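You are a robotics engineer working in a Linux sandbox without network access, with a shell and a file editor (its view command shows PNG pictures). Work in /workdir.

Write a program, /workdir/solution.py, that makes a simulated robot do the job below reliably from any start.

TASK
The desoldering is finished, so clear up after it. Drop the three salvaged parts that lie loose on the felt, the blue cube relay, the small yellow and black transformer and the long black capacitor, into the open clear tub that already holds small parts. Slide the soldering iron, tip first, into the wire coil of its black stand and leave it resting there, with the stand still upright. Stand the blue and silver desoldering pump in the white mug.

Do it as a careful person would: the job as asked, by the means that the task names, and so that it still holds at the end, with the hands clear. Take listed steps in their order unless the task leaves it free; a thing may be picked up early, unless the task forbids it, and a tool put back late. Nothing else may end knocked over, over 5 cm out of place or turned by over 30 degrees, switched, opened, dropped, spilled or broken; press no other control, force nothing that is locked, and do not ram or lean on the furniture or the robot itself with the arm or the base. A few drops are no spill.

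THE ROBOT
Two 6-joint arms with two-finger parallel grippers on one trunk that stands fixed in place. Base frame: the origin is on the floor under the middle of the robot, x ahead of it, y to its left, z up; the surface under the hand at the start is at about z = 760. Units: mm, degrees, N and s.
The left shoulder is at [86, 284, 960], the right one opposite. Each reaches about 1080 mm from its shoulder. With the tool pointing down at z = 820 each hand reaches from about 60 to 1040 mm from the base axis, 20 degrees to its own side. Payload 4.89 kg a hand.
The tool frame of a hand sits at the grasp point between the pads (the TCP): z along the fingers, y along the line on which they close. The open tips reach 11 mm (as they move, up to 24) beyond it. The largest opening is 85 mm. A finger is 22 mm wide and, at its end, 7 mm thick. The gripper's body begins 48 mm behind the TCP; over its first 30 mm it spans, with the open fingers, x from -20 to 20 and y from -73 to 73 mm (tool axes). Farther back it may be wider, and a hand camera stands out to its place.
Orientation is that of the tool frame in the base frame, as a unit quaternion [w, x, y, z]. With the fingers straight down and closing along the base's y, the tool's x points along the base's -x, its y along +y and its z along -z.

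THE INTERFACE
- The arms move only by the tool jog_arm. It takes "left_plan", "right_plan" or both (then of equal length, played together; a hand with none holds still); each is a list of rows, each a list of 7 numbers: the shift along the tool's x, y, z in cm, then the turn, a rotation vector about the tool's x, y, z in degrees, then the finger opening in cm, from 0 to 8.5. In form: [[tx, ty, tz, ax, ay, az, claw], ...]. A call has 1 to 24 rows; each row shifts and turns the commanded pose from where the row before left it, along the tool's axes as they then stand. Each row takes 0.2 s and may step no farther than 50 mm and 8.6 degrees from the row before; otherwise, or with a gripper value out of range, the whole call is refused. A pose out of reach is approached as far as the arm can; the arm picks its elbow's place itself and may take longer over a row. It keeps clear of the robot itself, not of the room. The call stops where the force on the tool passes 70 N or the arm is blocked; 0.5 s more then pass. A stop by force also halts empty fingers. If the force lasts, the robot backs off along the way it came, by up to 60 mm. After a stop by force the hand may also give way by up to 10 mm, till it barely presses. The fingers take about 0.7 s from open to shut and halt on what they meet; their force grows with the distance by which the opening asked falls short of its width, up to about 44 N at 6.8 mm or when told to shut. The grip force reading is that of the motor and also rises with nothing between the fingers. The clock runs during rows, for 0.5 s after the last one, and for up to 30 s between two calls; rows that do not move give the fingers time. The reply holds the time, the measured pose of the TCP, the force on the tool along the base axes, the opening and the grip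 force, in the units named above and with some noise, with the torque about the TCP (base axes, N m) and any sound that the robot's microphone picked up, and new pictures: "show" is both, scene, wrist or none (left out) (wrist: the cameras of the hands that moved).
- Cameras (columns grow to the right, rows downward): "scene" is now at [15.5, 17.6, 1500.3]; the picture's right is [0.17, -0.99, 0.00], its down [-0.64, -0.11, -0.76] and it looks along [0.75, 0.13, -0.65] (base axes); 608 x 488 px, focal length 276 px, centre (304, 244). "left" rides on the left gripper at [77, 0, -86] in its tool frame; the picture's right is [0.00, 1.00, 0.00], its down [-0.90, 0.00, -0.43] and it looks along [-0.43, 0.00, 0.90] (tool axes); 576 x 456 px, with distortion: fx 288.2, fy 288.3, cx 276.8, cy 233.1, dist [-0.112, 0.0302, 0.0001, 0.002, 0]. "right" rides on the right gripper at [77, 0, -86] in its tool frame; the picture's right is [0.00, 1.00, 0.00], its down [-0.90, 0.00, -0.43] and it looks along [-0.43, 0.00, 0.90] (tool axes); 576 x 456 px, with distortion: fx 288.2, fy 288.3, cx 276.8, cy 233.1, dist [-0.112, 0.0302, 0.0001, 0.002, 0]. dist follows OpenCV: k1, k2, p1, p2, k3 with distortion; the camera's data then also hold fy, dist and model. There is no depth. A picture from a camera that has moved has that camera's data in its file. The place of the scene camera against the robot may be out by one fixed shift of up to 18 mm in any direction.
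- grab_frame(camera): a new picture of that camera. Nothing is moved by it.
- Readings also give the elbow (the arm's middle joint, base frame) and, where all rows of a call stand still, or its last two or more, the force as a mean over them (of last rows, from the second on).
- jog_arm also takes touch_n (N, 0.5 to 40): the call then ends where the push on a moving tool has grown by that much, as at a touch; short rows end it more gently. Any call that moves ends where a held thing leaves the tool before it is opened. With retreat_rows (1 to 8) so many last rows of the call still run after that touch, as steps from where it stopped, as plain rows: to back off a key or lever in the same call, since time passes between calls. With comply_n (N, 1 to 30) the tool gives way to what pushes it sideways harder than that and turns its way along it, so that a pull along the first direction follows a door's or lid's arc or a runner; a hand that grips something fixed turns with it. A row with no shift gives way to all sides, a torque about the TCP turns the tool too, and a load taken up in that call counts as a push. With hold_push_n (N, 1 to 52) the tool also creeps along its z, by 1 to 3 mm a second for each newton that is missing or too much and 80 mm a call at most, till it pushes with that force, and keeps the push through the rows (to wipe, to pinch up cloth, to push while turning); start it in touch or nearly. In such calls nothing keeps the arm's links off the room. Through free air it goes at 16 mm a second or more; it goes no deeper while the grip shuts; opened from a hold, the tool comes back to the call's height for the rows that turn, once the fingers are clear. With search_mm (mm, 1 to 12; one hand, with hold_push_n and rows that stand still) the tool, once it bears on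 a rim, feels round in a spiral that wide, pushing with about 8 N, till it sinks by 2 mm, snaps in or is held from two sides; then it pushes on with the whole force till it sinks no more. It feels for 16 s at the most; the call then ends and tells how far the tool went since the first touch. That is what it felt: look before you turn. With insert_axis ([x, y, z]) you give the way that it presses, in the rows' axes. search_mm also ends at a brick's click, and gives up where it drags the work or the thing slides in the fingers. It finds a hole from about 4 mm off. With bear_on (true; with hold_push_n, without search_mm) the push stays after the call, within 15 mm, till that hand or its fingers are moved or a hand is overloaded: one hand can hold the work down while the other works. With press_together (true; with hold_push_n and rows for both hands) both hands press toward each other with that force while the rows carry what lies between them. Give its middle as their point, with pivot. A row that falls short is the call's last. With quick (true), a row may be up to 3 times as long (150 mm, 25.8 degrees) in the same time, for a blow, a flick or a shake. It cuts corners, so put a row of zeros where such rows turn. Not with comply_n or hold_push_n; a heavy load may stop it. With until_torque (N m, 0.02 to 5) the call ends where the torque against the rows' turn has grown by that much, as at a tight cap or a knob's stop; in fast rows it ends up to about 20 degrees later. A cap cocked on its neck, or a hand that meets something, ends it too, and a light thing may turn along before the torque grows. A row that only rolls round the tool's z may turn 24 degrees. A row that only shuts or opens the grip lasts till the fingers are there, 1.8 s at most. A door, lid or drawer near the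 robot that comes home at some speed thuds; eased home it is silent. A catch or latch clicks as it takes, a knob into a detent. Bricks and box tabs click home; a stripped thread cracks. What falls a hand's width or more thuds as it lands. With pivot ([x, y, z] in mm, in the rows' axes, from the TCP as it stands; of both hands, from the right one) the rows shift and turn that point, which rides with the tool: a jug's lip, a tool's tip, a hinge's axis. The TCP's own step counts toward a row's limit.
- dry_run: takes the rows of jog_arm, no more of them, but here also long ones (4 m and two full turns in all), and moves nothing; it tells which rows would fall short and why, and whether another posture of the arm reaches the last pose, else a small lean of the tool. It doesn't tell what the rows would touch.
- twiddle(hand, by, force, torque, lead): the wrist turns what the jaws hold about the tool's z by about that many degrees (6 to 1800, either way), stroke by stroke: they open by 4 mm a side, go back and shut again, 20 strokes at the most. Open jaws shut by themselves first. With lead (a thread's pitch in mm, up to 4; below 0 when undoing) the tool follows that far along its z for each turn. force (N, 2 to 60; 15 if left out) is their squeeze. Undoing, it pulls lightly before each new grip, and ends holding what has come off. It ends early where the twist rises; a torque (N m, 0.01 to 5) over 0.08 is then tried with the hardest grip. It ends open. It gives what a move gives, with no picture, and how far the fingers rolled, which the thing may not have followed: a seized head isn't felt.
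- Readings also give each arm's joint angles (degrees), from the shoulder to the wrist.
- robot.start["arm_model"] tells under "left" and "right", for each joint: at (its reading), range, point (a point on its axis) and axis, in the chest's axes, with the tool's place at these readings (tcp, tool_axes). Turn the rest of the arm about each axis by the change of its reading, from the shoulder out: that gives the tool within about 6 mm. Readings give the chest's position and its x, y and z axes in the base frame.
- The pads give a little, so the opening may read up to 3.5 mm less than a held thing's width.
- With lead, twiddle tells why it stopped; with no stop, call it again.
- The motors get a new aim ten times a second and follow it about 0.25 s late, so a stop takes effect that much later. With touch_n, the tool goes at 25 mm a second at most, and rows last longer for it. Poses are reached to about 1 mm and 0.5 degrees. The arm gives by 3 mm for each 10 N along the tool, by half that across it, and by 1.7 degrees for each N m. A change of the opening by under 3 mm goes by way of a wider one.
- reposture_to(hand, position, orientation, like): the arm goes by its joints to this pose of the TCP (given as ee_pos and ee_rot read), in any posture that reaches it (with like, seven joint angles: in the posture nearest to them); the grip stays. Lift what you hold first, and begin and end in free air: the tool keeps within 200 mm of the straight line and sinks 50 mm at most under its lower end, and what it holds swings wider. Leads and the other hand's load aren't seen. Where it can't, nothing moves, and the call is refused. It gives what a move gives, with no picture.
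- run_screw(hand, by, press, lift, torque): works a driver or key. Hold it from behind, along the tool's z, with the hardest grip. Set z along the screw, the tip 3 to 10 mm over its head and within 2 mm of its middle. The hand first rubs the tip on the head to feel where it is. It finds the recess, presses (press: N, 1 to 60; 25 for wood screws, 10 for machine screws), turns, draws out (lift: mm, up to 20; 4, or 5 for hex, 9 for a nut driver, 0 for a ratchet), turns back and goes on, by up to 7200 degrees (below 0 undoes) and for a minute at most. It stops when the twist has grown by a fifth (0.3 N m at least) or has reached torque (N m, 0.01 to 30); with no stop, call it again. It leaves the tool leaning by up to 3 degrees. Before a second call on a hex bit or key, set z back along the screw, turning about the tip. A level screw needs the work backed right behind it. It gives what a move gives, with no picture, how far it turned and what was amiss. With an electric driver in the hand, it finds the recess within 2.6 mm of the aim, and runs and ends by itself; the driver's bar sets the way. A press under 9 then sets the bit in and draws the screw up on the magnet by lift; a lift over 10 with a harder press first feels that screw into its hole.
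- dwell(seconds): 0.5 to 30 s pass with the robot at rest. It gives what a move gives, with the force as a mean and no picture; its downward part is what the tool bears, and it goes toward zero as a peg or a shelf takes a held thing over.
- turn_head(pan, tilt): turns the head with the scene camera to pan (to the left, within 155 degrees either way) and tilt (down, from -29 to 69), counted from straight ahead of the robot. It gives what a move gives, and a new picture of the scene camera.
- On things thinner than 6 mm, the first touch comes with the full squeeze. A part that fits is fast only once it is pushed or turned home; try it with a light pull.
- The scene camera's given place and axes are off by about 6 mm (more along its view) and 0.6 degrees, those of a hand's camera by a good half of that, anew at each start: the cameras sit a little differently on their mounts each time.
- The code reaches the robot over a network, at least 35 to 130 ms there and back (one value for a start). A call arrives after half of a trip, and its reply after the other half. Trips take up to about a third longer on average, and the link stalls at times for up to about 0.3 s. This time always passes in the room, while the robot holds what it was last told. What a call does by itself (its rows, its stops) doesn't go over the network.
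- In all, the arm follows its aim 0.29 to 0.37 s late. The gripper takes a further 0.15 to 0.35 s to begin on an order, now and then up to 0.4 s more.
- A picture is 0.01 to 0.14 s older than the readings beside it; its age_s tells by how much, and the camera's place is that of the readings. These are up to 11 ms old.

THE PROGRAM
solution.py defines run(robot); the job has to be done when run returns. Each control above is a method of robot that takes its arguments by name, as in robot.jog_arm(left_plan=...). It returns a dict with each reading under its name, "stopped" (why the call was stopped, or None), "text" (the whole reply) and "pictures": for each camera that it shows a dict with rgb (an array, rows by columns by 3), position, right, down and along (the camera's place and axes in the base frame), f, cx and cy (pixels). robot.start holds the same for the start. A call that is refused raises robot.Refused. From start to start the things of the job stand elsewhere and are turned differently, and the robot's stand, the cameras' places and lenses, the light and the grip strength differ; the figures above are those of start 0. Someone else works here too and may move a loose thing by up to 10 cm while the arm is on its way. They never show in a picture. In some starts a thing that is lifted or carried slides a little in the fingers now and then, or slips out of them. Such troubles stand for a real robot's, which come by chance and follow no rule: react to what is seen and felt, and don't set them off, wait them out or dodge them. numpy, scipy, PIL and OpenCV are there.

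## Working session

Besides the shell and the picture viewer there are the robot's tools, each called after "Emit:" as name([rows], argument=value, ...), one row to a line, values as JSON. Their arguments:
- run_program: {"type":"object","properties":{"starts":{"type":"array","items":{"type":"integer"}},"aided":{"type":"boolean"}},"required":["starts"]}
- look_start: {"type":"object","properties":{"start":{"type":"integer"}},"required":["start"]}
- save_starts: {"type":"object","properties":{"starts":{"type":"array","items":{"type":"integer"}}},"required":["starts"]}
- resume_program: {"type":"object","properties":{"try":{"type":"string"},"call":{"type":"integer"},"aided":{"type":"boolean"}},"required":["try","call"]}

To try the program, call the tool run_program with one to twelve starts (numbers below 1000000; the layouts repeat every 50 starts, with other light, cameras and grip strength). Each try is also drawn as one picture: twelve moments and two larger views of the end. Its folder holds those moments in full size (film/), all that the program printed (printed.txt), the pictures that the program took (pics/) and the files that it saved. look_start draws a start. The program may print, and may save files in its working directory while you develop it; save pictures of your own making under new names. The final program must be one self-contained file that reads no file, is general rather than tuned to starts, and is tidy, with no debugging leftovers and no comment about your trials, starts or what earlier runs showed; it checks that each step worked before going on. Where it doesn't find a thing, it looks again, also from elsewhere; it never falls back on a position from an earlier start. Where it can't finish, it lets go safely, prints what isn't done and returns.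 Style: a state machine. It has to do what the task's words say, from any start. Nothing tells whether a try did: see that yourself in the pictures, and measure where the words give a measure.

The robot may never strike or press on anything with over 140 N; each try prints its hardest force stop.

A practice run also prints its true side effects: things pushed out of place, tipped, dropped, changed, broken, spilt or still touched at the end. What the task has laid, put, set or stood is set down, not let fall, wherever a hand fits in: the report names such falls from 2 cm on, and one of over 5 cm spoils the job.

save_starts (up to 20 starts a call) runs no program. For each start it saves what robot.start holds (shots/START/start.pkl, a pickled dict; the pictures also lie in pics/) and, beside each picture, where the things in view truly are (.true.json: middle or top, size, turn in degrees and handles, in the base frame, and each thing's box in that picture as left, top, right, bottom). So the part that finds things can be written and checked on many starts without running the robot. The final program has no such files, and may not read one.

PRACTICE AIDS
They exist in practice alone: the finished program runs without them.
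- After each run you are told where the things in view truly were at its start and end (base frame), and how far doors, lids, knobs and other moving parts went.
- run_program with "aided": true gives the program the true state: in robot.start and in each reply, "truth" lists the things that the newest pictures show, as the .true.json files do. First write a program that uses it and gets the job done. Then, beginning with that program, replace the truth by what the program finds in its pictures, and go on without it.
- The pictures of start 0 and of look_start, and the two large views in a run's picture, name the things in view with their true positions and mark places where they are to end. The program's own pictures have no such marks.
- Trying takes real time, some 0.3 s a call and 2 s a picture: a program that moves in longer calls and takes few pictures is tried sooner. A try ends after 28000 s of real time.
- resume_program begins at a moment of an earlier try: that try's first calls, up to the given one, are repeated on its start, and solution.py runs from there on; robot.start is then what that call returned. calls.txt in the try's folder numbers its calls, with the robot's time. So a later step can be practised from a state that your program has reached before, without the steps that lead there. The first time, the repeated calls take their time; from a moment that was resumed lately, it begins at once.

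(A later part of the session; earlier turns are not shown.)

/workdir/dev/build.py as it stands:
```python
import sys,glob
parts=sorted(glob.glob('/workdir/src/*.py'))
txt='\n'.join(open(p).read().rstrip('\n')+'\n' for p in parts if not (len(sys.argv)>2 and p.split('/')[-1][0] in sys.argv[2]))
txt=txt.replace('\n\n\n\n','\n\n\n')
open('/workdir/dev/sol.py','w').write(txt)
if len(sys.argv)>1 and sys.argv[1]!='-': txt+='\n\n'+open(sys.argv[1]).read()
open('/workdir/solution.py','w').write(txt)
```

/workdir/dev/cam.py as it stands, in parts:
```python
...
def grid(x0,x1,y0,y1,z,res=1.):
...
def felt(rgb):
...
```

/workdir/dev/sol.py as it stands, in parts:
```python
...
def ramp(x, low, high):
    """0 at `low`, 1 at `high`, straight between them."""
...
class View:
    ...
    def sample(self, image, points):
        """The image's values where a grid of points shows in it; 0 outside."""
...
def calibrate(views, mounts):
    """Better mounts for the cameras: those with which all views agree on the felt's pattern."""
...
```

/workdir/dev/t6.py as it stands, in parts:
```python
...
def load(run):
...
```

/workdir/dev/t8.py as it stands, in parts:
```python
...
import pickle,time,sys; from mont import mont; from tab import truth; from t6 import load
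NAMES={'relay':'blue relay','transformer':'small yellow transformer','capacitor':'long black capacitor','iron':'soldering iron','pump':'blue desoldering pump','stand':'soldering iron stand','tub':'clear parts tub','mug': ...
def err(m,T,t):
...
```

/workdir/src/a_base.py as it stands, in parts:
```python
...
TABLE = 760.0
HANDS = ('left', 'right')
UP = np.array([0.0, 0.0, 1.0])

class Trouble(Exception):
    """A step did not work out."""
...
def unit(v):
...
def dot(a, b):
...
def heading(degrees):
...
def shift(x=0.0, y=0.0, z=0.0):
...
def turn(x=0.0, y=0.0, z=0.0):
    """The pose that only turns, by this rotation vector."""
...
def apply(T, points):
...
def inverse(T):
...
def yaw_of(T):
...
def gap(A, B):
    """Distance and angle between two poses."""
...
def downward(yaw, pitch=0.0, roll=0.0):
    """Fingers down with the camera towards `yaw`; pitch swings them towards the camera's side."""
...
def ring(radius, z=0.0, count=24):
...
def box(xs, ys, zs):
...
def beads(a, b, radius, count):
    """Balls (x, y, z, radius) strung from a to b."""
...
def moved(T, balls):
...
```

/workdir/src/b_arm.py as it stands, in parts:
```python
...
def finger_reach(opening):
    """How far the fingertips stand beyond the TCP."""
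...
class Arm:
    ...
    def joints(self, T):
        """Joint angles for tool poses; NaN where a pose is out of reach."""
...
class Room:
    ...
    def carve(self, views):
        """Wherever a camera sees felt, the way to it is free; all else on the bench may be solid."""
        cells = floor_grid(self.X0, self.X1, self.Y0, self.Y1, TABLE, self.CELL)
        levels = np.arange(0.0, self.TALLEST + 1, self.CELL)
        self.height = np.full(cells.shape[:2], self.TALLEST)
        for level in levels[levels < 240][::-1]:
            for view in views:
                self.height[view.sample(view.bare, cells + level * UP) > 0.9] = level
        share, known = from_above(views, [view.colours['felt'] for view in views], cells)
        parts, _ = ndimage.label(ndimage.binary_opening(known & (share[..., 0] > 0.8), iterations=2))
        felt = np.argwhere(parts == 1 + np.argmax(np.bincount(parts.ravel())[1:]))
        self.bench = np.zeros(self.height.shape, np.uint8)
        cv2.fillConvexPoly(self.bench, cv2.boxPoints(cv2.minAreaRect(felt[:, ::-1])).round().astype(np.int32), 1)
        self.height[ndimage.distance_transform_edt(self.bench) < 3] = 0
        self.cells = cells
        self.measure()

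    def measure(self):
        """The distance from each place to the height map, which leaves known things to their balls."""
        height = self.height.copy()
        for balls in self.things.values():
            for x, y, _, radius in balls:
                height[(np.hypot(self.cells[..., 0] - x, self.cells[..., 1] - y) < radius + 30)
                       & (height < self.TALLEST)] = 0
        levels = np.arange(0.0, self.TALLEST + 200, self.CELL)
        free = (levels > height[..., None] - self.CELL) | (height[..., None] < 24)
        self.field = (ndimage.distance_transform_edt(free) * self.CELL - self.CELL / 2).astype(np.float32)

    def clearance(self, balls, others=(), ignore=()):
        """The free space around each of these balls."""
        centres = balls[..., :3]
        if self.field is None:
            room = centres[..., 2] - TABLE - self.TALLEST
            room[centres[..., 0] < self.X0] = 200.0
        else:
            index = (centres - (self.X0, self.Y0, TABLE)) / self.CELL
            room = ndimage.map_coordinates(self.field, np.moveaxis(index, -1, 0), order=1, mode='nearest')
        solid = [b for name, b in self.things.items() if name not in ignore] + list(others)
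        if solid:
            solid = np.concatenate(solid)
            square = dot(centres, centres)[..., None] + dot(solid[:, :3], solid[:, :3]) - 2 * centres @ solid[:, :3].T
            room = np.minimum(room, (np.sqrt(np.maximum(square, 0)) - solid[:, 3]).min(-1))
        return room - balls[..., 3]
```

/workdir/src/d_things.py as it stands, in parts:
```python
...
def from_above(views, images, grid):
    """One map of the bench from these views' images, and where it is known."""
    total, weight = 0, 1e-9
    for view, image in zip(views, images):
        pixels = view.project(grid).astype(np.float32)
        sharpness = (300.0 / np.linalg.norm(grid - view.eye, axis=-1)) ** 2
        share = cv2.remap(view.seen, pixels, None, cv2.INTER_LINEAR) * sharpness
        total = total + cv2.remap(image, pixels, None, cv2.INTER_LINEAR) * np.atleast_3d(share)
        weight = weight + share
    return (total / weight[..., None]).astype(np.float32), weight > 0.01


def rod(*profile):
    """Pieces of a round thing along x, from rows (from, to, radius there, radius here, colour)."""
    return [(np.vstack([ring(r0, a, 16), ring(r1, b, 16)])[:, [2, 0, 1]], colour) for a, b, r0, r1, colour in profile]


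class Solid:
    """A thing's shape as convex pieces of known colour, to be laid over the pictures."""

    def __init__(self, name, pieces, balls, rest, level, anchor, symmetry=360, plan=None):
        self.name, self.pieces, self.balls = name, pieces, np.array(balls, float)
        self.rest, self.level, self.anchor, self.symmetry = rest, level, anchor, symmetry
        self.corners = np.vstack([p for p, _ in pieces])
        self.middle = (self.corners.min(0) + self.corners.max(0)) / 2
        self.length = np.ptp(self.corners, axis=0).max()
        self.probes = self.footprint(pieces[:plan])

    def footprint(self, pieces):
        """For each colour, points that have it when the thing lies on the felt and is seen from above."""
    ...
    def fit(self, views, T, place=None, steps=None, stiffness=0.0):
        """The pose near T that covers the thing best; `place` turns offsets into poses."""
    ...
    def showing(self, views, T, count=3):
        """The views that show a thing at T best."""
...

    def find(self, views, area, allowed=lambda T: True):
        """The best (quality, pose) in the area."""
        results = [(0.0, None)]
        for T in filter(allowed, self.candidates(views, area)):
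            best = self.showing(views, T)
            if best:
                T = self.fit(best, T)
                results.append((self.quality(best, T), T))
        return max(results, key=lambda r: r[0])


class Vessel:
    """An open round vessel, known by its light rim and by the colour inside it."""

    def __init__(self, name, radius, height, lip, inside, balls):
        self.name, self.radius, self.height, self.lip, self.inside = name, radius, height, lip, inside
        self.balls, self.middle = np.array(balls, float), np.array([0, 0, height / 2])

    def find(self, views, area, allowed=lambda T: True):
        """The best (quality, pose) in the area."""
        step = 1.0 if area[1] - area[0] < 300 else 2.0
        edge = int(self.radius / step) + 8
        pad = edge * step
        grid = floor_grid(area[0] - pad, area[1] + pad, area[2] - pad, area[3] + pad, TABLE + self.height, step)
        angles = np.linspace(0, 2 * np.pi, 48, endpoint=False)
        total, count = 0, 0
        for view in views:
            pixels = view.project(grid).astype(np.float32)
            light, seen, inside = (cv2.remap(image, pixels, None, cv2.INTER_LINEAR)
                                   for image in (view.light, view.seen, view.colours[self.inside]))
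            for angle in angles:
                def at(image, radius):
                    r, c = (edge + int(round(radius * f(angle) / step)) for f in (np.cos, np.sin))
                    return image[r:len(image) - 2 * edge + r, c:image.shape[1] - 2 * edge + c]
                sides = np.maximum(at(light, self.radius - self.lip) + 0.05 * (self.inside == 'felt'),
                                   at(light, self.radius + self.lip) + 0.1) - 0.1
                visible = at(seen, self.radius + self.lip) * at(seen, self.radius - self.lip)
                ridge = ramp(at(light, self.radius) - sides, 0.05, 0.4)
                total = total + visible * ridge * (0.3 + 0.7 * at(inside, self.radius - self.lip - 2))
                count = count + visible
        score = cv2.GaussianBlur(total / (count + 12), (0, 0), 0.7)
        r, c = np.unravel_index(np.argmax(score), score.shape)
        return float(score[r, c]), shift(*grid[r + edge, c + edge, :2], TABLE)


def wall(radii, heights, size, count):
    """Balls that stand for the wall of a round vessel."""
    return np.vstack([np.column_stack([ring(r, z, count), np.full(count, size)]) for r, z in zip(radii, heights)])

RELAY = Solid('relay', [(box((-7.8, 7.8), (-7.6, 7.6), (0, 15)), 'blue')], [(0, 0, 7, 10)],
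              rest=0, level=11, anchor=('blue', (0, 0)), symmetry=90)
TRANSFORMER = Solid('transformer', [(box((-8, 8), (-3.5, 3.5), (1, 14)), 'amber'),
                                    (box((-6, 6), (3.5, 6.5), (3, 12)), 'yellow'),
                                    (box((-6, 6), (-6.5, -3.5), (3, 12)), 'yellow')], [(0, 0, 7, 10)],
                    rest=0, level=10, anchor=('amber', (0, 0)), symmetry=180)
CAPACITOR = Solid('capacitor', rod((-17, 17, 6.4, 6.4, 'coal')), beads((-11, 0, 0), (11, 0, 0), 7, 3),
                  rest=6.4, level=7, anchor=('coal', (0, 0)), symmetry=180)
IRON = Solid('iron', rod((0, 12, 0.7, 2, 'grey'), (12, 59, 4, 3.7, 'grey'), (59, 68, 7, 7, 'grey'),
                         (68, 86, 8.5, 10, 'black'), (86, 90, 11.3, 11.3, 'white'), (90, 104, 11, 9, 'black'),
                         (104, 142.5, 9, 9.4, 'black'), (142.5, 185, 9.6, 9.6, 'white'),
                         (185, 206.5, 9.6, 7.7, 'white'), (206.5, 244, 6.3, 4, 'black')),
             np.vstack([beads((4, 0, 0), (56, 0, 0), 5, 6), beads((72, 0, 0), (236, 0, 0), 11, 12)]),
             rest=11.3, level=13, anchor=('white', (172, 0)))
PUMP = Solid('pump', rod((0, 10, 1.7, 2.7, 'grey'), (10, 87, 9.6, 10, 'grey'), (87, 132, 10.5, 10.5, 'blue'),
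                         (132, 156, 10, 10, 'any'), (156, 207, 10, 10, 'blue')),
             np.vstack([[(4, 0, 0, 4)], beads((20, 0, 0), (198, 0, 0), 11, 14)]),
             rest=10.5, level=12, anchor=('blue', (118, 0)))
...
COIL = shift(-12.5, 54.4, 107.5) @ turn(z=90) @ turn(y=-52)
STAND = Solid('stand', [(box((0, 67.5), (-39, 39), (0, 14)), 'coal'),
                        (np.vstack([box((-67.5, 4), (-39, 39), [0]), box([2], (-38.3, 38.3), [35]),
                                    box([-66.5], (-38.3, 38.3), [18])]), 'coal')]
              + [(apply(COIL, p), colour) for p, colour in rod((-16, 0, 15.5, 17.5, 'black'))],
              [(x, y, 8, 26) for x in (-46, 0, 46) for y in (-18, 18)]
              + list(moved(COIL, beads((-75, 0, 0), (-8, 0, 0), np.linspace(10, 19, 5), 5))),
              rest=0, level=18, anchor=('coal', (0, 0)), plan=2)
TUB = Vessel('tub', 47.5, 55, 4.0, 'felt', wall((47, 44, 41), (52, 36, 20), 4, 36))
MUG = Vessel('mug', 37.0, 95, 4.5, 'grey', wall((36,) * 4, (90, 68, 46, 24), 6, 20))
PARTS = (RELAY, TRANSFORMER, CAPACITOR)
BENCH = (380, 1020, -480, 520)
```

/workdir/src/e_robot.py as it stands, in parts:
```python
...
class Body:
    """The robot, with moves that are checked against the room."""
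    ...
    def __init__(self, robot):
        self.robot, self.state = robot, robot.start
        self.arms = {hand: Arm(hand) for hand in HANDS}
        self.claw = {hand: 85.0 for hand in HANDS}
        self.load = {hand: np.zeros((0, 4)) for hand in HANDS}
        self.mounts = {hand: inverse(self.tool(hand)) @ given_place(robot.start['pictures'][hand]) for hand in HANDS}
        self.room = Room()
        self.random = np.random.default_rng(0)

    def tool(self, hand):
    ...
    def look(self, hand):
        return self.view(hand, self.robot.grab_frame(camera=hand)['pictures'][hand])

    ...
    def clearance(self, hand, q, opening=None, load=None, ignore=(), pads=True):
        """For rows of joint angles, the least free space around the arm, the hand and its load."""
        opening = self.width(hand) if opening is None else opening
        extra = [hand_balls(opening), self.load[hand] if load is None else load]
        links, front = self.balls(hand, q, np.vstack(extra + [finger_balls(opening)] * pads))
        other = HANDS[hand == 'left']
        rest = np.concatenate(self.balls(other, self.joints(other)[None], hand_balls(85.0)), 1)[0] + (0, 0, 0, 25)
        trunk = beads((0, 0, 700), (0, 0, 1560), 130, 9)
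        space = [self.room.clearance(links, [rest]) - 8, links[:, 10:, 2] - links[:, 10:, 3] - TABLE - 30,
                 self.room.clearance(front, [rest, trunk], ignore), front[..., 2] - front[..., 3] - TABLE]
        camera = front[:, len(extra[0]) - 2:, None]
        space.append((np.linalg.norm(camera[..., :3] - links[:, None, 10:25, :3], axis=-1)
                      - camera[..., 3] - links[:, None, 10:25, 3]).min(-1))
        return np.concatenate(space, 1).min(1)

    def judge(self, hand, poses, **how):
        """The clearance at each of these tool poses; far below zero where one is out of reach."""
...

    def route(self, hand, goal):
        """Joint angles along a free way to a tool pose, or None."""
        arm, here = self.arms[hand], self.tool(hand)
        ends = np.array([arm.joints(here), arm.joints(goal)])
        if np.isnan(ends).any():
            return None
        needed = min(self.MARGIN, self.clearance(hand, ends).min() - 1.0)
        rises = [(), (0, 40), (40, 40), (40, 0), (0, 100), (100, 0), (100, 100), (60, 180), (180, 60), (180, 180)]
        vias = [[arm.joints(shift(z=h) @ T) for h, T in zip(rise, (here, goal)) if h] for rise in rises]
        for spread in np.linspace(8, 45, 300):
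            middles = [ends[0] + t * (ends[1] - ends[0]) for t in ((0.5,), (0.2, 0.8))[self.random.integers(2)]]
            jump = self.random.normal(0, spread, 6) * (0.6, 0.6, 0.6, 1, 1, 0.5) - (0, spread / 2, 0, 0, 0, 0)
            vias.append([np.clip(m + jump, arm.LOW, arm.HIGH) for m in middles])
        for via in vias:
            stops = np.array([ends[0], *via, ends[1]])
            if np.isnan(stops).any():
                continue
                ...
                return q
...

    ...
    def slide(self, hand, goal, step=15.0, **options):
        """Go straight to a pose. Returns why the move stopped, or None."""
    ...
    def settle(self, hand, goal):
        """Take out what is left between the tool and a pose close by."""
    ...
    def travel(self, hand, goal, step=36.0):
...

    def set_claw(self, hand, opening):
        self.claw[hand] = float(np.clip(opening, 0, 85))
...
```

View /workdir/view/a.png

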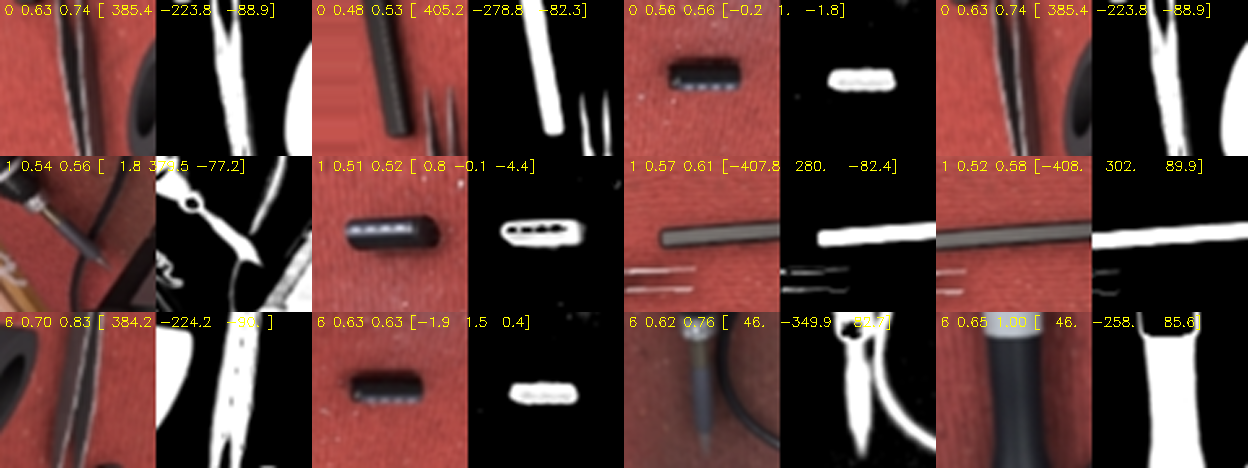

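```bash
cd /workdir && python - <<'E'
p='src/d_things.py'; s=open(p).read()
s=s.replace("total = total + cv2.remap(image, pixels, None, cv2.INTER_LINEAR) * np.atleast_3d(share)","total = total + np.atleast_3d(cv2.remap(image, pixels, None, cv2.INTER_LINEAR)) * share[..., None]")
s=s.replace('''    """A thing's shape as convex pieces of known colour, to be laid over the pictures."""

''','''    """A thing's shape as convex pieces of known colour, to be laid over the pictures."""
    least = 0.3

''')
s=s.replace('''    def find(self, views, area, allowed=lambda T: True):
        """The best (quality, pose) in the area."""
        results''','''    def find(self, views, area, allowed=lambda T: True):
        """The best (quality, pose) in the area."""
        results''')
s=s.replace('''class Vessel:''','''    def track(self, views, T):
        """The best (quality, pose) close to T."""
        views = self.showing(views, T)
        if not views:
            return 0.0, None
        T = self.fit(views, T)
        return self.quality(views, T), T


class Vessel:''').replace("key=lambda r: r[0])\n\n\n    def track","key=lambda r: r[0])\n\n    def track")
s=s.replace('''    def __init__(self, name, radius, height, lip, inside, balls):
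        self.name, self.radius, self.height, self.lip, self.inside = name, radius, height, lip, inside
''','''    def __init__(self, name, radius, height, lip, inside, least, balls):
        self.name, self.radius, self.height = name, radius, height
        self.lip, self.inside, self.least = lip, inside, least
''')
s=s.replace('''shift(*grid[r + edge, c + edge, :2], TABLE)
''','''shift(*grid[r + edge, c + edge, :2], TABLE)

    def track(self, views, T):
        """The best (quality, pose) close to T."""
        return self.find(views, around(T[:3, 3], 125))
''')
s=s.replace('''def rod(''','''def around(point, reach):
    return point[0] - reach, point[0] + reach, point[1] - reach, point[1] + reach


def rod(''')
s=s.replace("TUB = Vessel('tub', 47.5, 55, 4.0, 'felt', wall(","TUB = Vessel('tub', 47.5, 55, 4.0, 'felt', 0.1, wall(")
s=s.replace("MUG = Vessel('mug', 37.0, 95, 4.5, 'grey', wall((36,) * 4, (90, 68, 46, 24), 6, 20))",
"MUG = Vessel('mug', 37.0, 95, 4.5, 'grey', 0.2,\n             np.vstack([wall((36,) * 4, (90, 68, 46, 24), 6, 20), wall((62, 62), (66, 40), 16, 16)]))")
open(p,'w').write(s)

p='src/b_arm.py'; s=open(p).read()
a=s.index('    def measure'); b=s.index('    def clearance')
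s=s[:a]+'''    def put(self, name, balls):
        """Let balls stand for a thing, in place of its blur in the height map."""
        self.things[name] = balls
        for x, y, z, radius in balls:
            near = np.hypot(self.cells[..., 0] - x, self.cells[..., 1] - y) < radius + 12 + (z - TABLE) / 4
            self.height[near & (self.height < self.TALLEST)] = 0
        self.measure()

    def measure(self):
        """The distance from each place to the height map."""
        levels = np.arange(0.0, self.TALLEST + 200, self.CELL)
        free = (levels > self.height[..., None] - self.CELL) | (self.height[..., None] < 24)
        self.field = (ndimage.distance_transform_edt(free) * self.CELL - self.CELL / 2).astype(np.float32)

'''+s[b:]
s=s.replace('''        self.bench = np.zeros(self.height.shape, np.uint8)
        cv2.fillConvexPoly(self.bench, cv2''','''        bench = np.zeros(self.height.shape, np.uint8)
        cv2.fillConvexPoly(bench, cv2''').replace("distance_transform_edt(self.bench)","distance_transform_edt(bench)")
open(p,'w').write(s)

p='src/e_robot.py'; s=open(p).read()
s=s.replace('''    def route(self''','''    def comfort(self, hand, poses, least, **how):
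        """A cost for each row of tool poses: for little room, for joints near their limits, for a long way."""
        poses = np.asarray(poses)
        arm = self.arms[hand]
        q = arm.joints(poses)
        slack = arm.slack(q).min(1)
        room = np.full(len(poses), -999.0)
        room[slack > 2] = self.judge(hand, poses[slack > 2].reshape(-1, 4, 4), **how).reshape(-1, q.shape[1]).min(1)
        way = np.abs((q[:, 0] - self.joints(hand)) / (1, 1, 1, 2, 2, 3)).max(1)
        cost = np.maximum(least + 15 - room, 0) + np.maximum(14 - slack, 0) + way / 10
        return np.where(room >= least, cost, np.inf)

    def route(self''')
s=s.replace('''            vias.append([np.clip(m + jump, arm.LOW, arm.HIGH) for m in middles])
''','''            vias.append([np.clip(m + jump, arm.LOW, arm.HIGH) for m in middles])
''')
s=s.replace('''        return np.concatenate(space, 1).min(1)
''','''        space.append(links[:, -4:-3, 0] - 200)
        return np.concatenate(space, 1).min(1)
''')
s+='''
    def park(self, hand):
        goal = shift(380, 400 * SIDE[hand], HIGH) @ downward(180)
        if gap(self.tool(hand), goal)[0] > 10:
            self.travel(hand, goal)

    def gaze(self, hand, point, sights, distance):
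        """Look at a point, along one of these lines of sight or as near to one as the room allows."""
        offset = np.array([40.0, 0.0, distance])
        eye = self.mounts[hand][:3, 3]
        turns = np.array([downward(*angles) for angles in itertools.product(
            range(0, 360, 30), range(-45, 46, 15), range(-45, 46, 15))])
        off = np.degrees(np.arccos(np.clip(turns[:, :3, :3] @ unit(offset - eye) @ unit(sights).T, -1, 1))).min(1)
        poses = np.array([shift(*point) @ R @ shift(*-offset) for R in turns[off < 40]])
        ray = beads(eye, offset - 70 * unit(offset - eye), 0, 8)
        cost = off[off < 40] + self.comfort(hand, poses[:, None], 15, load=np.vstack([self.load[hand], ray]))
        for k in np.argsort(cost)[:4]:
            if np.isfinite(cost[k]) and self.route(hand, poses[k]) is not None:
                self.travel(hand, poses[k])
                return [self.look(hand)]
        return []
'''
s=s.replace("other = HANDS[hand == 'left']","other = OTHER[hand]")
s=s.replace('''        self.random = np.random.default_rng(0)
''','')
s=s.replace('''        for spread in np.linspace(8, 45, 300):''','''        random = np.random.default_rng(0)
        for spread in np.linspace(8, 45, 300):''').replace("self.random.","random.")
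open(p,'w').write(s)
p='src/a_base.py'; s=open(p).read()
s=s.replace("HANDS = ('left', 'right')\n","HIGH = 1185.0\nHANDS = ('left', 'right')\nOTHER = dict(left='right', right='left')\nSIDE = dict(left=1, right=-1)\n")
open(p,'w').write(s)
E
cat > src/f_bench.py <<'E'

class Bench:
    """Where the things are, and the looking that finds them."""

    def __init__(self, body):
        self.body, self.places, self.views = body, {}, []

    def note(self, model, T):
        self.places[model] = T
        self.body.room.put(model.name, moved(T, model.balls))

    def forget(self, model):
        self.places.pop(model, None)
        self.body.room.things.pop(model.name, None)

    def tour(self, views):
        """Pictures of the whole bench: first from above all that may stand there, then from close by."""
        body = self.body
        for hand in HANDS:
            body.park(hand)
        for hand, side in SIDE.items():
            for T in (shift(790, side * 190, HIGH) @ downward(side * -45, 18),
                      shift(480, side * 250, HIGH) @ downward(180, 8)):
                body.travel(hand, T)
                views.append(body.look(hand))
            body.park(hand)
        body.room.carve(views)
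        for hand, side in SIDE.items():
            for x, y, yaw, pitch in ((600, 60, -90, -10), (700, -20, 90, 15)):
                poses = [shift(x - back, side * (y - over), 960 + up) @ downward(side * yaw, pitch)
                         for up in (0, 40, 80, 150) for over in (0, 60, 120) for back in (0, 80)]
                for k in np.flatnonzero(body.judge(hand, poses) > 25)[:1]:
                    body.travel(hand, poses[k])
                    views.append(body.look(hand))
            body.park(hand)
        return views

    def survey(self, models, first):
        """Map the bench and find these things on it."""
        body = self.body
        self.views = self.tour([body.look(hand) for hand in HANDS if first])
        if first:
            body.mounts = calibrate(self.views, body.mounts)
        body.room.carve(self.views)
        for name, balls in list(body.room.things.items()):
            body.room.put(name, balls)
        for model in models:
            if not self.search(model, self.views, BENCH):
                self.forget(model)

    def vacant(self, model, T):
        """Whether a small part at T would be neither in a vessel nor a piece of a larger thing."""
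        point = apply(T, model.middle)[:2]
        for other, place in self.places.items():
            if model in PARTS and other not in PARTS:
                balls = moved(place, other.balls) if isinstance(other, Solid) else np.r_[place[:3, 3], other.radius][None]
                if (np.linalg.norm(balls[:, :2] - point, axis=1) < balls[:, 3] + 3).any():
                    return False
        return True

    def search(self, model, views, area):
        quality, T = model.find(views, area, lambda T: self.vacant(model, T))
        if quality >= model.least:
            self.note(model, T)
        return quality >= model.least

    def update(self, model, views):
        """Take a thing's place from new views, which may show it moved. Returns whether they show it."""
        quality, T = model.track(views, self.places[model])
        if quality >= 1.5 * model.least:
            self.note(model, T)
            return True
        return self.search(model, views, around(apply(self.places[model], model.middle), 130))

    def seek(self, model, hand, point):
        """Look for a thing about a point, from above and from two sides. Returns whether it was found."""
        views = []
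        for sight in (-UP, heading(40) - 1.5 * UP, heading(-40) - 1.5 * UP):
            views += self.body.gaze(hand, np.r_[point[:2], TABLE], [sight], 260)
            if views and self.search(model, views, around(point, 200)):
                self.views += views
                return True
        return False

    def clutter(self, grips, width, opening):
        """For each grip, the share of the felt under the fingers that something else covers."""
        z = finger_reach(opening)
        ys = np.linspace(width / 2 + 5, opening / 2 + 9, 6)
        spots = np.array([apply(G, box(np.linspace(-13, 13, 7), np.r_[ys, -ys], [z])) for G in grips])
        spots[..., 2] = TABLE + 3
        distance = [np.linalg.norm(view.eye - spots[0, 0]) for view in self.views]
        covered, known = 0, 1e-9
        for view, d in zip(self.views, distance):
            weight = view.sample(view.seen, spots) * (200 / d) ** 4
            covered, known = covered + weight * view.sample(view.colours['any'], spots), known + weight
        return ramp(covered / known, 0.3, 0.7).mean(1)
E
cat > src/g_chores.py <<'E'

# ---------------------------------------------------------------- the chores

def pinch(point, yaw, pitch, width):
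    """The tool pose that closes on a point with the fingertips just off the felt."""
    R = downward(yaw, pitch)
    tips = TABLE + 2.0 + 11.0 * abs(np.sin(np.radians(pitch)))
    return shift(*point) @ R @ shift(z=(point[2] - tips) / -R[2, 2] - finger_reach(width))


class PartChore:
    """A loose part goes into the tub."""
    target, opening, lift, loosen, stroke = TUB, 42.0, 60.0, 10.0, 75.0

    def __init__(self, thing, width, turns, spot):
        self.thing, self.width, self.turns, self.spot = thing, width, turns, spot
        self.text = f'the {thing.name} into the tub'

    def grips(self, T):
        """Pairs (cost, tool pose) for taking the thing where it lies."""
        return [(abs(pitch) / 3 + abs(skew), pinch(apply(T, self.thing.middle), yaw_of(T) + yaw + skew, pitch, self.width))
                for yaw in self.turns for skew in (0, -15, 15) for pitch in (0, -12, 12, -24, 24, -36, 36)]

    def seats(self, place, hold):
        """Triples (cost, tool pose at the end, way out) for bringing the thing to a target at `place`."""
        seats = []
        for yaw, pitch, roll in itertools.product(range(0, 360, 20), (0, -12, 12, -24, 24), (0, -10, 10)):
            R = downward(yaw, pitch, roll)
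            point = place[:3, 3] + 27 * UP + self.spot * heading(yaw) + 14 * R[:3, 2] * (1, 1, 0)
            seats.append(((abs(pitch) + abs(roll)) / 2, shift(*point) @ R @ shift(*-apply(hold, self.thing.middle)), UP))
        return seats


class RodChore:
    """A long tool is taken from above, with the fingers slanted towards its front end."""
    opening, lift, loosen = 44.0, 110.0, 22.0

    def grips(self, T):
        grips = []
        for cost, station in self.stations:
            point = apply(T, (station, 0, 0))
            grips += [(cost + abs(slant - 30) / 4, pinch(point, yaw_of(T) + 180, slant, self.width))
                      for slant in (40, 30, 20, 10, 0, -15)]
            grips += [(cost + 14 + abs(slant - 20) / 4, pinch(point, yaw_of(T), -slant, self.width))
                      for slant in (20, 10, 0, -15)]
        return grips


class IronChore(RodChore):
    """The iron is slid into the coil up to its white ring."""
    thing, target, text = IRON, STAND, 'the soldering iron into its stand'
    width, stations = 18.5, ((0, 132), (3, 120), (3, 145))
    DEPTH = 86.0
    stroke = DEPTH + 22

    def seats(self, place, hold):
        coil = place @ COIL
        return [(abs(roll) / 6, coil @ shift(-self.DEPTH) @ turn(x=roll) @ inverse(hold), coil[:3, 0])
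                for roll in range(-90, 91, 10)]


class PumpChore(RodChore):
    """The pump is stood on its nozzle, close to leaning on the mug's rim."""
    thing, target, text = PUMP, MUG, 'the desoldering pump into the mug'
    width, stations = 20.0, ((0, 176), (12, 122))
    FLOOR, LEAN = 8.0, 12.0
    stroke = 112.0

    def seats(self, place, hold):
        return [(abs(roll) / 6, place @ shift(z=self.FLOOR) @ turn(z=yaw) @ turn(y=self.LEAN - 90) @ turn(x=roll)
                 @ inverse(hold), UP) for yaw in range(0, 360, 15) for roll in (0, -40, 40)]
E
cat > src/h_job.py <<'E'

# ---------------------------------------------------------------- the state machine

class Job:
    """Each state is a method that does one step, checks it and returns the next state."""
    HOVER, TRIES = 85.0, 6

    def __init__(self, robot):
        self.robot, self.body = robot, Body(robot)
        self.bench = Bench(self.body)
        self.chores = [PartChore(RELAY, 15.5, (0, 90, 180, 270), 0), PartChore(TRANSFORMER, 14.5, (0, 90, 180, 270), 8),
                       PartChore(CAPACITOR, 13.0, (0, 180), 0), IronChore(), PumpChore()]
        self.done, self.setbacks = set(), {chore: 0 for chore in self.chores}
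        self.chore = self.hand = self.hold = self.grip = self.seat = self.way_out = None

    def run(self):
        state = self.begin
        while state:
            try:
                state = state()
            except (Trouble, self.robot.Refused) as trouble:
                print(f'{state.__name__}: {trouble}')
                state = self.recover

    # -- planning

    def best_seat(self, hand, hold):
        """The best (cost, tool pose, way out) at the target for a thing held like this."""
        chore = self.chore
        seats = chore.seats(self.bench.places[chore.target], hold)
        poses = [[shift(*chore.stroke * out) @ T, T] for _, T, out in seats]
        costs = [cost for cost, _, _ in seats] + self.body.comfort(
            hand, poses, 1.0, opening=chore.width + chore.loosen, load=np.zeros((0, 4)), ignore=[chore.thing.name])
        return costs.min(), *seats[np.argmin(costs)][1:]

    def best_grip(self):
        """The best (hand, tool pose) for taking the thing, with its target in mind."""
        chore = self.chore
        place = self.bench.places[chore.thing]
        costs, grips = zip(*chore.grips(place))
        costs = costs + 80 * self.bench.clutter(grips, chore.width, chore.opening)
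        poses = [[G @ shift(z=-self.HOVER), G, shift(z=chore.lift) @ G] for G in grips]
        options = []
        for hand in HANDS:
            total = costs + self.body.comfort(hand, poses, 2.0, opening=chore.opening, pads=False,
                                              ignore=[chore.thing.name])
            options += [(total[k] + self.best_seat(hand, inverse(grips[k]) @ place)[0], hand, k)
                        for k in np.argsort(total)[:12 if isinstance(chore, RodChore) else 2] if np.isfinite(total[k])]
        if not options or not np.isfinite(min(options)[0]):
            raise Trouble(f'no room to take the {chore.thing.name}')
        _, hand, k = min(options)
        return hand, grips[k]

    def holding(self):
        return self.hold is not None and abs(self.body.width(self.hand) - self.chore.width) < 6

    def check_hold(self):
        if not self.holding():
            raise Trouble(f'the {self.chore.thing.name} is not in the hand')

    def set_hold(self, hold):
        self.hold = hold
        self.body.load[self.hand] = np.zeros((0, 4)) if hold is None else moved(hold, self.chore.thing.balls)

    # -- states

    def begin(self):
        for hand in HANDS:
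            T = self.body.tool(hand)
            self.body.slide(hand, shift(z=max(HIGH - T[2, 3], 1)) @ T, 36)
        self.bench.survey((STAND, TUB, MUG, IRON, PUMP) + PARTS, first=True)
        return self.choose

    def choose(self):
        left = [c for c in self.chores if c not in self.done and self.setbacks[c] < self.TRIES]
        if not left:
            return self.finish
        self.chore = left[0]
        for model in (self.chore.thing, self.chore.target):
            if model not in self.bench.places:
                raise Trouble(f'the {model.name} was not found')
        return self.approach

    def approach(self):
        """Hover over the thing, and follow it until the view from there agrees with the plan."""
        body, chore = self.body, self.chore
        for looks in range(6):
            hand, self.grip = self.best_grip()
            hover = self.grip @ shift(z=-self.HOVER)
            distance, angle = gap(body.tool(hand), hover)
            if looks and hand == self.hand and distance < 25 and angle < 25:
                body.slide(hand, hover)
                return self.grasp
            self.hand = hand
            body.park(OTHER[hand])
            body.set_claw(hand, chore.opening)
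            body.travel(hand, hover)
            self.bench.views.append(body.look(hand))
            if not self.bench.update(chore.thing, self.bench.views[-1:]):
                raise Trouble(f'the {chore.thing.name} is no longer there')
        raise Trouble(f'the {chore.thing.name} does not stay in one place')

    def grasp(self):
        body, chore, hand = self.body, self.chore, self.hand
        place = self.bench.places[chore.thing]
        hold = inverse(self.grip) @ place
        for height, options in ((32, {}), (0, dict(step=5, touch_n=4))):
            if body.slide(hand, place @ inverse(hold) @ shift(z=-height), **options):
                raise Trouble(f'the fingers met something on the way to the {chore.thing.name}')
            quality, seen = chore.thing.track([body.look(hand)], place)
            if quality < chore.thing.least or gap(seen, place)[0] > 6:
                raise Trouble(f'the {chore.thing.name} has moved')
            place = seen
        body.settle(hand, place @ inverse(hold))
        body.set_claw(hand, 0)
        self.set_hold(inverse(body.tool(hand)) @ place)
        self.check_hold()
        self.bench.forget(chore.thing)
        if body.slide(hand, shift(z=chore.lift) @ body.tool(hand)):
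            raise Trouble(f'the {chore.thing.name} did not come up')
        self.check_hold()
        return self.carry

    def carry(self):
        """Bring the thing before its target."""
        cost, self.seat, self.way_out = self.best_seat(self.hand, self.hold)
        if not np.isfinite(cost):
            raise Trouble(f'no room at the {self.chore.target.name}')
        self.body.travel(self.hand, shift(*self.chore.stroke * self.way_out) @ self.seat, 24)
        self.check_hold()
        return self.align

    def measure_hold(self, views):
        """How a long tool lies in the fingers now."""
        tool, thing = self.body.tool(self.hand), self.chore.thing
        pivot = shift(apply(inverse(self.hold), (0, 0, 20))[0])

        def place(x):
            return tool @ self.hold @ pivot @ shift(*x[:3]) @ turn(0, *x[3:]) @ inverse(pivot)

        T = thing.fit(views, tool @ self.hold, place, (2, 1, 1, 1.5, 0.7), np.array([0.1, 4, 1, 0.3, 6]))
        self.set_hold(inverse(tool) @ T)
        return thing.quality(views, T, alone=False)

    def align(self):
        """Look at the target and at the thing in the hand, and correct until the two are in line."""
        body, chore, hand = self.body, self.chore, self.hand
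        views = []
        if isinstance(chore, RodChore):
            across = unit(np.cross(self.seat[:3, 2], UP) if chore.target is MUG else np.cross(self.way_out, UP))
            views = body.gaze(OTHER[hand], apply(body.tool(hand) @ self.hold, (10, 0, 0)),
                              [across - 0.8 * UP, -across - 0.8 * UP], 170)
        for _ in range(4):
            views = [body.look(view.hand) for view in views if view.hand != hand] + [body.look(hand)]
            self.check_hold()
            if isinstance(chore, RodChore):
                self.measure_hold(views)
            if not self.bench.update(chore.target, views):
                raise Trouble(f'the {chore.target.name} is no longer there')
            _, self.seat, self.way_out = min(chore.seats(self.bench.places[chore.target], self.hold),
                                             key=lambda seat: sum(gap(seat[1], self.seat)))
            entry = shift(*chore.stroke * self.way_out) @ self.seat
            distance, angle = gap(body.tool(hand), entry)
            if distance > 25 or angle > 15:
                body.park(OTHER[hand])
                return self.carry
            body.slide(hand, entry)
            if distance < 2 and angle < 1.5 or chore.target is TUB:
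                return self.lower
        raise Trouble(f'the {chore.thing.name} would not line up')

    def lower(self):
        body, hand = self.body, self.hand
        beyond = 0 if self.chore.target is TUB else 5
        if not body.slide(hand, shift(*28 * self.way_out) @ self.seat, 5, touch_n=3):
            body.slide(hand, shift(*-beyond * self.way_out) @ self.seat, 2, touch_n=2)
        short = dot(body.tool(hand)[:3, 3] - self.seat[:3, 3], self.way_out)
        self.check_hold()
        if short > 12:
            body.slide(hand, shift(*self.chore.stroke * self.way_out) @ self.seat)
            raise Trouble(f'the {self.chore.thing.name} stuck {short:.0f} mm short')
        return self.release

    def release(self):
        body, chore, hand = self.body, self.chore, self.hand
        body.set_claw(hand, body.width(hand) + chore.loosen)
        T = body.tool(hand)
        if chore.target is not TUB:
            body.room.things[chore.thing.name] = moved(T @ self.hold, chore.thing.balls)
        self.set_hold(None)
        body.slide(hand, shift(z=chore.stroke) @ T if chore.target is TUB else T @ shift(z=-70))
        return self.verify

    def verify(self):
        for hand in HANDS:
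            self.body.look(hand)
        self.done.add(self.chore)
        return self.choose

    def recover(self):
        return None

    def finish(self):
        for hand in HANDS:
            self.body.park(hand)
        for chore in self.chores:
            if chore not in self.done:
                print('Not done:', chore.text)
        return None


def run(robot):
    Job(robot).run()
E
cat > dev/trace.py <<'E'
# ---- dev tracing
import pickle, time, sys, functools
sys.path.insert(0,'/workdir/dev')
np.set_printoptions(precision=1,suppress=True,linewidth=200)
_LOG=[]; _F=open('trace.txt','w'); _T={}; _t0=time.time(); _J={}
def _p(*a): print(f'[{time.time()-_t0:4.0f}|{_J["job"].body.state["time_s"]:5.1f}|c{_J.get("n",0)}]',*a,file=_F,flush=True)
_NAMES={'relay':'blue relay','transformer':'small yellow transformer','capacitor':'long black capacitor','iron':'soldering iron','pump':'blue desoldering pump','stand':'soldering iron stand','tub':'clear parts tub','mug':'mug'}
def _err(m,T):
    t=_T.get(_NAMES[m.name])
    if t is None or T is None or 'centre' not in t: return ''
    c=np.array(t['centre']); y=t['yaw']
    if m is MUG: c=c-19*heading(y)
    if m is STAND: c=c-13.5*heading(y+90)
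    if m is CAPACITOR: y+=90
    mid={'iron':(123,0,0),'pump':(104,0,0)}.get(m.name,(0,0,0)); sym=getattr(m,'symmetry',1e-6)
    return 'err',np.r_[(apply(T,mid)-c)[:3 if m.name in('iron','pump') else 2],(yaw_of(T)-y+sym/2)%sym-sym/2],'tilt',t.get('tilt')
class _R:
    def __init__(s,r): s.r=r; s.start=r.start; s.Refused=r.Refused
    def __getattr__(s,n):
        def call(**k):
            _J['n']=_J.get('n',0)+1
            o=getattr(s.r,n)(**k)
            for t in o.get('truth') or []: _T[t['name']]=t
            if n=='grab_frame':
                b=_J['job'].body; h=k['camera']
                _LOG.append(dict(tag=_J.get('state'),hand=h,pic=o['pictures'][h],tool=b.tool(h),opening=b.width(h),truth=o.get('truth'),mount=b.mounts[h],call=_J['n'],hold=_J['job'].hold,chore=_J['job'].chore and _J['job'].chore.thing.name,holder=_J['job'].hand))
            if n=='jog_arm':
                h='left' if 'left_plan' in k else 'right'; f=np.array(o[h+'_contact_force'])
                snd=[l for l in o['text'].split('\n') if 'sound' in l.lower() or 'heard' in l.lower()]
                if o['stopped'] or np.abs(f).max()>3.5 or snd or 'touch_n' in k: _p('  jog',h,np.array(o[h+'_ee_pos']),'F',f,'w',o[h+'_width'],o['stopped'] or '',*snd)
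            return o
        return call
def _wrap(cls,name,fmt):
    f=getattr(cls,name)
    @functools.wraps(f)
    def g(s,*a,**k):
        o=f(s,*a,**k); t=fmt(s,o,*a,**k)
        if t: _p('  '+name,*t)
        return o
    setattr(cls,name,g)
for _c in (Solid,Vessel):
    _wrap(_c,'find',lambda s,o,*a,**k:(s.name,f'{o[0]:.2f}',None if o[1] is None else np.r_[o[1][:2,3],yaw_of(o[1])],*_err(s,o[1])))
_wrap(Solid,'track',lambda s,o,*a,**k:(s.name,f'{o[0]:.2f}',*_err(s,o[1])))
_wrap(Body,'set_claw',lambda s,o,h,w:(h,round(w),'->',s.width(h)) if w==0 else None)
_wrap(Body,'gaze',lambda s,o,h,p,*a,**k:(h,len(o),o and o[0].eye-p))
_wrap(Job,'best_grip',lambda s,o:(o[0],o[1][:3,3],'yaw',round(yaw_of(o[1])),'pitch',round(np.degrees(np.arcsin(o[1][2,0])))))
_wrap(Job,'measure_hold',lambda s,o,*a:(f'{o:.2f}','tip',s.hold[:3,3],'axis',np.degrees(np.arcsin(s.hold[1:3,0])),*_err(s.chore.thing,s.body.tool(s.hand)@s.hold)))
def _state(name):
    f=getattr(Job,name)
    @functools.wraps(f)
    def g(s):
        _J['state']=name; _p(name.upper(),s.chore.thing.name if s.chore else '')
        try: return f(s)
        except Exception as e: _p('!!',repr(e)); raise
    setattr(Job,name,g)
for _n in 'begin approach grasp carry align lower release verify recover relocate set_down inspect finish'.split():
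    if hasattr(Job,_n): _state(_n)
def run(robot):
    job=_J['job']=Job(_R(robot))
    try:
        exec(open('/workdir/dev/hook.py').read(),globals(),dict(job=job)); job.run()
    finally:
        _p('END'); pickle.dump(dict(log=_LOG,mounts=job.body.mounts,height=getattr(job.body.room,'height',None)),open('log.pkl','wb'))
E
echo "" > dev/hook.py; python dev/build.py dev/trace.py && cd dev && python -c "import sol"
```

```text
(no output)
```

Emit:
run_program(starts=[0], aided=true)

```text
start 0: the program ran to its end; ended at 252 s after 112 calls; force stops 0; side effects: iron is still touched; picture: runs/005_start0/film.png
truly, at the start (base frame, mm): small yellow transformer middle [620.0, 230.0, 768.0], turned -90.0 degrees; clear parts tub middle [710.0, 212.0, 788.0], turned -28.0 degrees; blue relay middle [558.0, 350.0, 767.0], turned 83.0 degrees; long black capacitor middle [520.0, 220.0, 766.0], turned -90.0 degrees; soldering iron middle [612.0, -232.0, 771.0], turned 0.0 degrees; iron stand coil top [746.0, 23.0, 803.0], turned -117.0 degrees; blue desoldering pump middle [579.0, 121.0, 770.0], turned -1.0 degrees; mug middle [926.0, 190.0, 807.0], turned -136.0 degrees; soldering iron stand middle [749.0, 8.0, 818.0], turned -117.0 degrees; black speaker cabinet middle [661.0, 577.0, 945.0], turned -90.0 degrees; rosin lump middle [618.0, 350.0, 764.0], turned -90.0 degrees; desoldering pump release button middle [574.0, 121.0, 784.0], slid to -0.0 (shut 0.0, open 3.0); desoldering pump plunger middle [615.0, 120.0, 774.0], slid to 45.0 (shut 0.0, open 48.0); soldering iron heat dial middle [669.0, -232.0, 780.0], turned to 150.0 degrees (shut 0.0, open 250.0); brass wool middle [765.0, -150.0, 781.0], slid to -0.0 (shut 0.0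, open 14.0); brass wool tip cleaner middle [765.0, -150.0, 775.0], turned -90.0 degrees
truly, at the end (base frame, mm): clear parts tub middle [710.0, 212.0, 788.0], turned -28.0 degrees; soldering iron middle [869.0, -40.0, 977.0], turned -28.0 degrees; iron stand coil top [746.0, 23.0, 803.0], turned -117.0 degrees; blue desoldering pump middle [579.0, 121.0, 770.0], turned -1.0 degrees; mug middle [926.0, 190.0, 807.0], turned -136.0 degrees; soldering iron stand middle [749.0, 8.0, 818.0], turned -117.0 degrees; soldering iron heat dial middle [893.0, -53.0, 1029.0], turned to 150.0 degrees (shut 0.0, open 250.0); tweezers leg middle [902.0, 13.0, 764.0], turned to -0.0 degrees (shut 0.0, open 5.0); steel tweezers middle [908.0, 5.0, 764.0], turned -90.0 degrees; black flux brush middle [931.0, -122.0, 764.0], turned -87.0 degrees; brass wool middle [765.0, -150.0, 781.0], slid to -0.0 (shut 0.0, open 14.0); brass wool tip cleaner middle [765.0, -150.0, 775.0], turned -90.0 degrees; solder slug middle [718.0, 85.0, 761.0], turned -70.0 degrees; solder wire reel middle [852.0, -263.0, 774.0], turned -110.0 degrees; soldering iron cord middle [845.0, -306.0, 852.0]; green power supply board middle [1050.0, -150.0, 769.0], turned -90.0 degrees
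truly, parts that move: desoldering pump release button slides from 0 (shut) to 3 (open) mm: -0 at the start, -0 to -0 on the way, -0 at the end; desoldering pump plunger slides from 0 (shut) to 48 (open) mm: 45 at the start, 45 to 45 on the way, 45 at the end; soldering iron heat dial turns from 0 (shut) to 250 (open) degrees: 150 at the start, 150 to 150 on the way, 150 at the end; brass wool slides from 0 (shut) to 14 (open) mm: -0 at the start, -0 to -0 on the way, -0 at the end; tweezers leg turns from 0 (shut) to 5 (open) degrees: -0 at the start, -0 to -0 on the way, -0 at the end; left bench drawer slides from 0 (shut) to 320 (open) mm: 92 at the start, 92 to 92 on the way, 92 at the end
lower: the iron stuck 20 mm short
```

```bash
cd /workdir && cut -c1-220 runs/005_start0/trace.txt
```

```text
[   0|  0.0|c0] BEGIN 
[  76| 69.2|c28]   find stand 0.90 [ 737.9   13.8 -117.2] err [ 0.9 -0.4 -0.2] tilt 0
[  79| 69.2|c28]   find tub 0.19 [710. 210.   0.] err [ 0. -2.  0.] tilt 0
[  81| 69.2|c28]   find mug 0.45 [938. 204.   0.] err [-1.7  0.8  0. ] tilt 0
[  85| 69.2|c28]   find iron 0.73 [ 490.9 -233.9    0.5] err [ 1.9 -0.9  0.3  0.5] tilt 1
[  88| 69.2|c28]   find pump 0.85 [475.  123.3  -1.3] err [-0.  -0.   0.5 -0.3] tilt 1
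[  90| 69.2|c28]   find relay 0.70 [557.5 350.9  94.2] err [-0.5  0.9 11.2] tilt 0
[  93| 69.2|c28]   find transformer 0.51 [619.5 230.6  -2.3] err [-0.5  0.6 87.7] tilt 4
[  96| 69.2|c28]   find capacitor 0.56 [519.6 221.5   0. ] err [-0.4  1.5  0. ] tilt 90
[  97| 69.2|c28] APPROACH relay
[  98| 69.2|c28]   best_grip left [558.2 341.4 788.8] yaw 94 pitch 24
[ 115|104.3|c31]   track relay 0.93 err [ 0.4 -0.5 -0.8] tilt 0
[ 116|104.3|c31]   best_grip left [554.  350.1 788.2] yaw 172 pitch -12
[ 122|112.1|c34]   track relay 0.88 err [ 0.9  0.  -0.8] tilt 0
[ 123|112.1|c34]   best_grip left [554.5 350.6 788.2] yaw 172 pitch -12
[ 124|114.6|c35] GRASP relay
[ 126|116.2|c37]   track relay 0.85 err [1.5 0.  0.4] tilt 0
[ 128|116.2|c38]   jog left [555.8 350.4 788.2] F [-0.9 -0.3 -0.3] w 42.4 
[ 129|118.8|c39]   track relay 0.87 err [ 2.  -0.4  0.4] tilt 0
[ 131|121.9|c41]   set_claw left 0 -> 16.9
[ 133|123.5|c42] CARRY relay
[ 140|129.2|c43] ALIGN relay
[ 141|129.2|c44]   find tub 0.29 [713. 210.   0.] err [ 3. -2.  0.] tilt 0
[ 145|131.4|c45] LOWER relay
[ 148|131.4|c46]   jog left [712.9 210.  834.9] F [-0.3  0.9  0.4] w 16.2 
[ 151|134.2|c47]   jog left [713.3 209.9 809. ] F [ 0.1  0.9 -0.9] w 16.2 
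[ 151|137.8|c47] RELEASE relay
[ 153|141.2|c49] VERIFY relay
[ 155|141.2|c51] APPROACH transformer
[ 156|141.2|c51]   best_grip left [619.5 230.6 786.5] yaw 178 pitch 0
[ 160|147.2|c54]   track transformer 0.79 err [ 0.4 -0.5  0.2] tilt 4
[ 161|147.2|c54]   best_grip left [620.4 229.5 786.5] yaw -180 pitch 0
[ 162|149.9|c55] GRASP transformer
[ 164|151.5|c57]   track transformer 0.81 err [ 0.5 -0.5  0.2] tilt 4
[ 165|151.5|c58]   jog left [620.  229.3 787.7] F [ 0.  -0.4  0.5] w 42.5 
[ 166|154.1|c59]   track transformer 0.78 err [ 0.9 -0.5 -0.9] tilt 4
[ 169|157.5|c61]   set_claw left 0 -> 16.0
[ 170|159.1|c62] CARRY transformer
[ 173|162.3|c63] ALIGN transformer
[ 174|162.3|c64]   find tub 0.27 [713. 210.   0.] err [ 3. -2.  0.] tilt 0
[ 176|164.3|c65] LOWER transformer
[ 179|164.3|c66]   jog left [709.2 202.5 833.1] F [ 0.2 -0.2 -0.9] w 16.0 
[ 183|167.1|c67]   jog left [710.4 204.3 806.9] F [-0.3  0.8  0.1] w 16.0 
[ 183|170.7|c67] RELEASE transformer
[ 185|174.1|c69] VERIFY transformer
[ 187|174.1|c71] APPROACH capacitor
[ 188|174.1|c71]   best_grip left [519.6 221.5 786.5] yaw 180 pitch 0
[ 192|179.7|c74]   track capacitor 0.44 err [2.4 0.8 0. ] tilt 90
[ 193|179.7|c74]   find capacitor 0.44 [522.4 220.8   0. ] err [2.4 0.8 0. ] tilt 90
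[ 195|179.7|c74]   best_grip left [522.4 220.8 786.5] yaw 180 pitch 0
[ 197|184.4|c75] GRASP capacitor
[ 200|185.9|c77]   track capacitor 0.52 err [ 3.  -0.2  1.1] tilt 90
[ 201|185.9|c78]   jog left [522.5 219.9 787. ] F [0.5 0.4 0.5] w 41.6 
[ 202|188.5|c79]   track capacitor 0.52 err [ 5.1  0.8 -3.3] tilt 90
[ 205|191.7|c81]   set_claw left 0 -> 12.0
[ 206|193.3|c82] CARRY capacitor
[ 212|197.8|c83] ALIGN capacitor
[ 214|197.8|c84]   find tub 0.30 [714. 212.   0.] err [4. 0. 0.] tilt 0
[ 217|200.2|c85] LOWER capacitor
[ 221|200.2|c86]   jog left [713.9 212.  834. ] F [-0.3  1.2  0.6] w 12.0 
[ 224|203.0|c87]   jog left [714.  212.  818.5] F [0.4 0.2 1.9] w 12.0 stopped in row 11 (left hand): the force on the tool changed by as much as was asked; the commanded pose now lies on the row's line, as far along as 
[ 224|205.8|c87] RELEASE capacitor
[ 228|209.1|c89] VERIFY capacitor
[ 231|209.1|c91] APPROACH iron
[ 231|209.1|c91]   best_grip right [ 632.9 -232.7  788.6] yaw -180 pitch 30
[ 240|220.0|c95]   track iron 0.84 err [1.6 0.9 0.3 0.3] tilt 1
[ 241|220.0|c95]   best_grip right [ 632.6 -231.   788.6] yaw -180 pitch 30
[ 243|222.7|c96] GRASP iron
[ 245|224.3|c98]   track iron 0.81 err [2.6 0.9 0.3 0.3] tilt 1
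[ 247|224.3|c99]   jog right [ 633.  -231.5  788.7] F [-0.6 -0.2 -1. ] w 44.3 
[ 248|226.8|c100]   track iron 0.74 err [3.  0.9 0.3 0.2] tilt 1
[ 250|230.0|c102]   set_claw right 0 -> 18.4
[ 255|232.4|c103] CARRY iron
[ 264|236.4|c104] ALIGN iron
[ 275|241.0|c106]   gaze left 1 [ 44.8 203.5 152. ]
[ 279|241.0|c108]   measure_hold 0.75 tip [115.3  -0.8  84. ] axis [  0.9 -28.9] err [1.7 0.2 3.  0.9] tilt 51
[ 279|241.0|c108]   track stand 0.88 err [-0.6 -0.5  0.3] tilt 0
[ 283|244.1|c109] LOWER iron
[ 291|244.1|c110]   jog right [823.3 -17.6 944.1] F [-0.2 -0.6 -0.9] w 18.4 
[ 295|248.1|c111]   jog right [819.6 -14.4 938.2] F [ 0.4 -1.4  0.4] w 18.4 stopped in row 6 (right hand): the force on the tool changed by as much as was asked; the commanded pose now lies on the row's line, as far alon
[ 299|252.0|c112] !! Trouble('the iron stuck 20 mm short')
[ 299|252.0|c112] RECOVER iron
[ 299|252.0|c112] END
```

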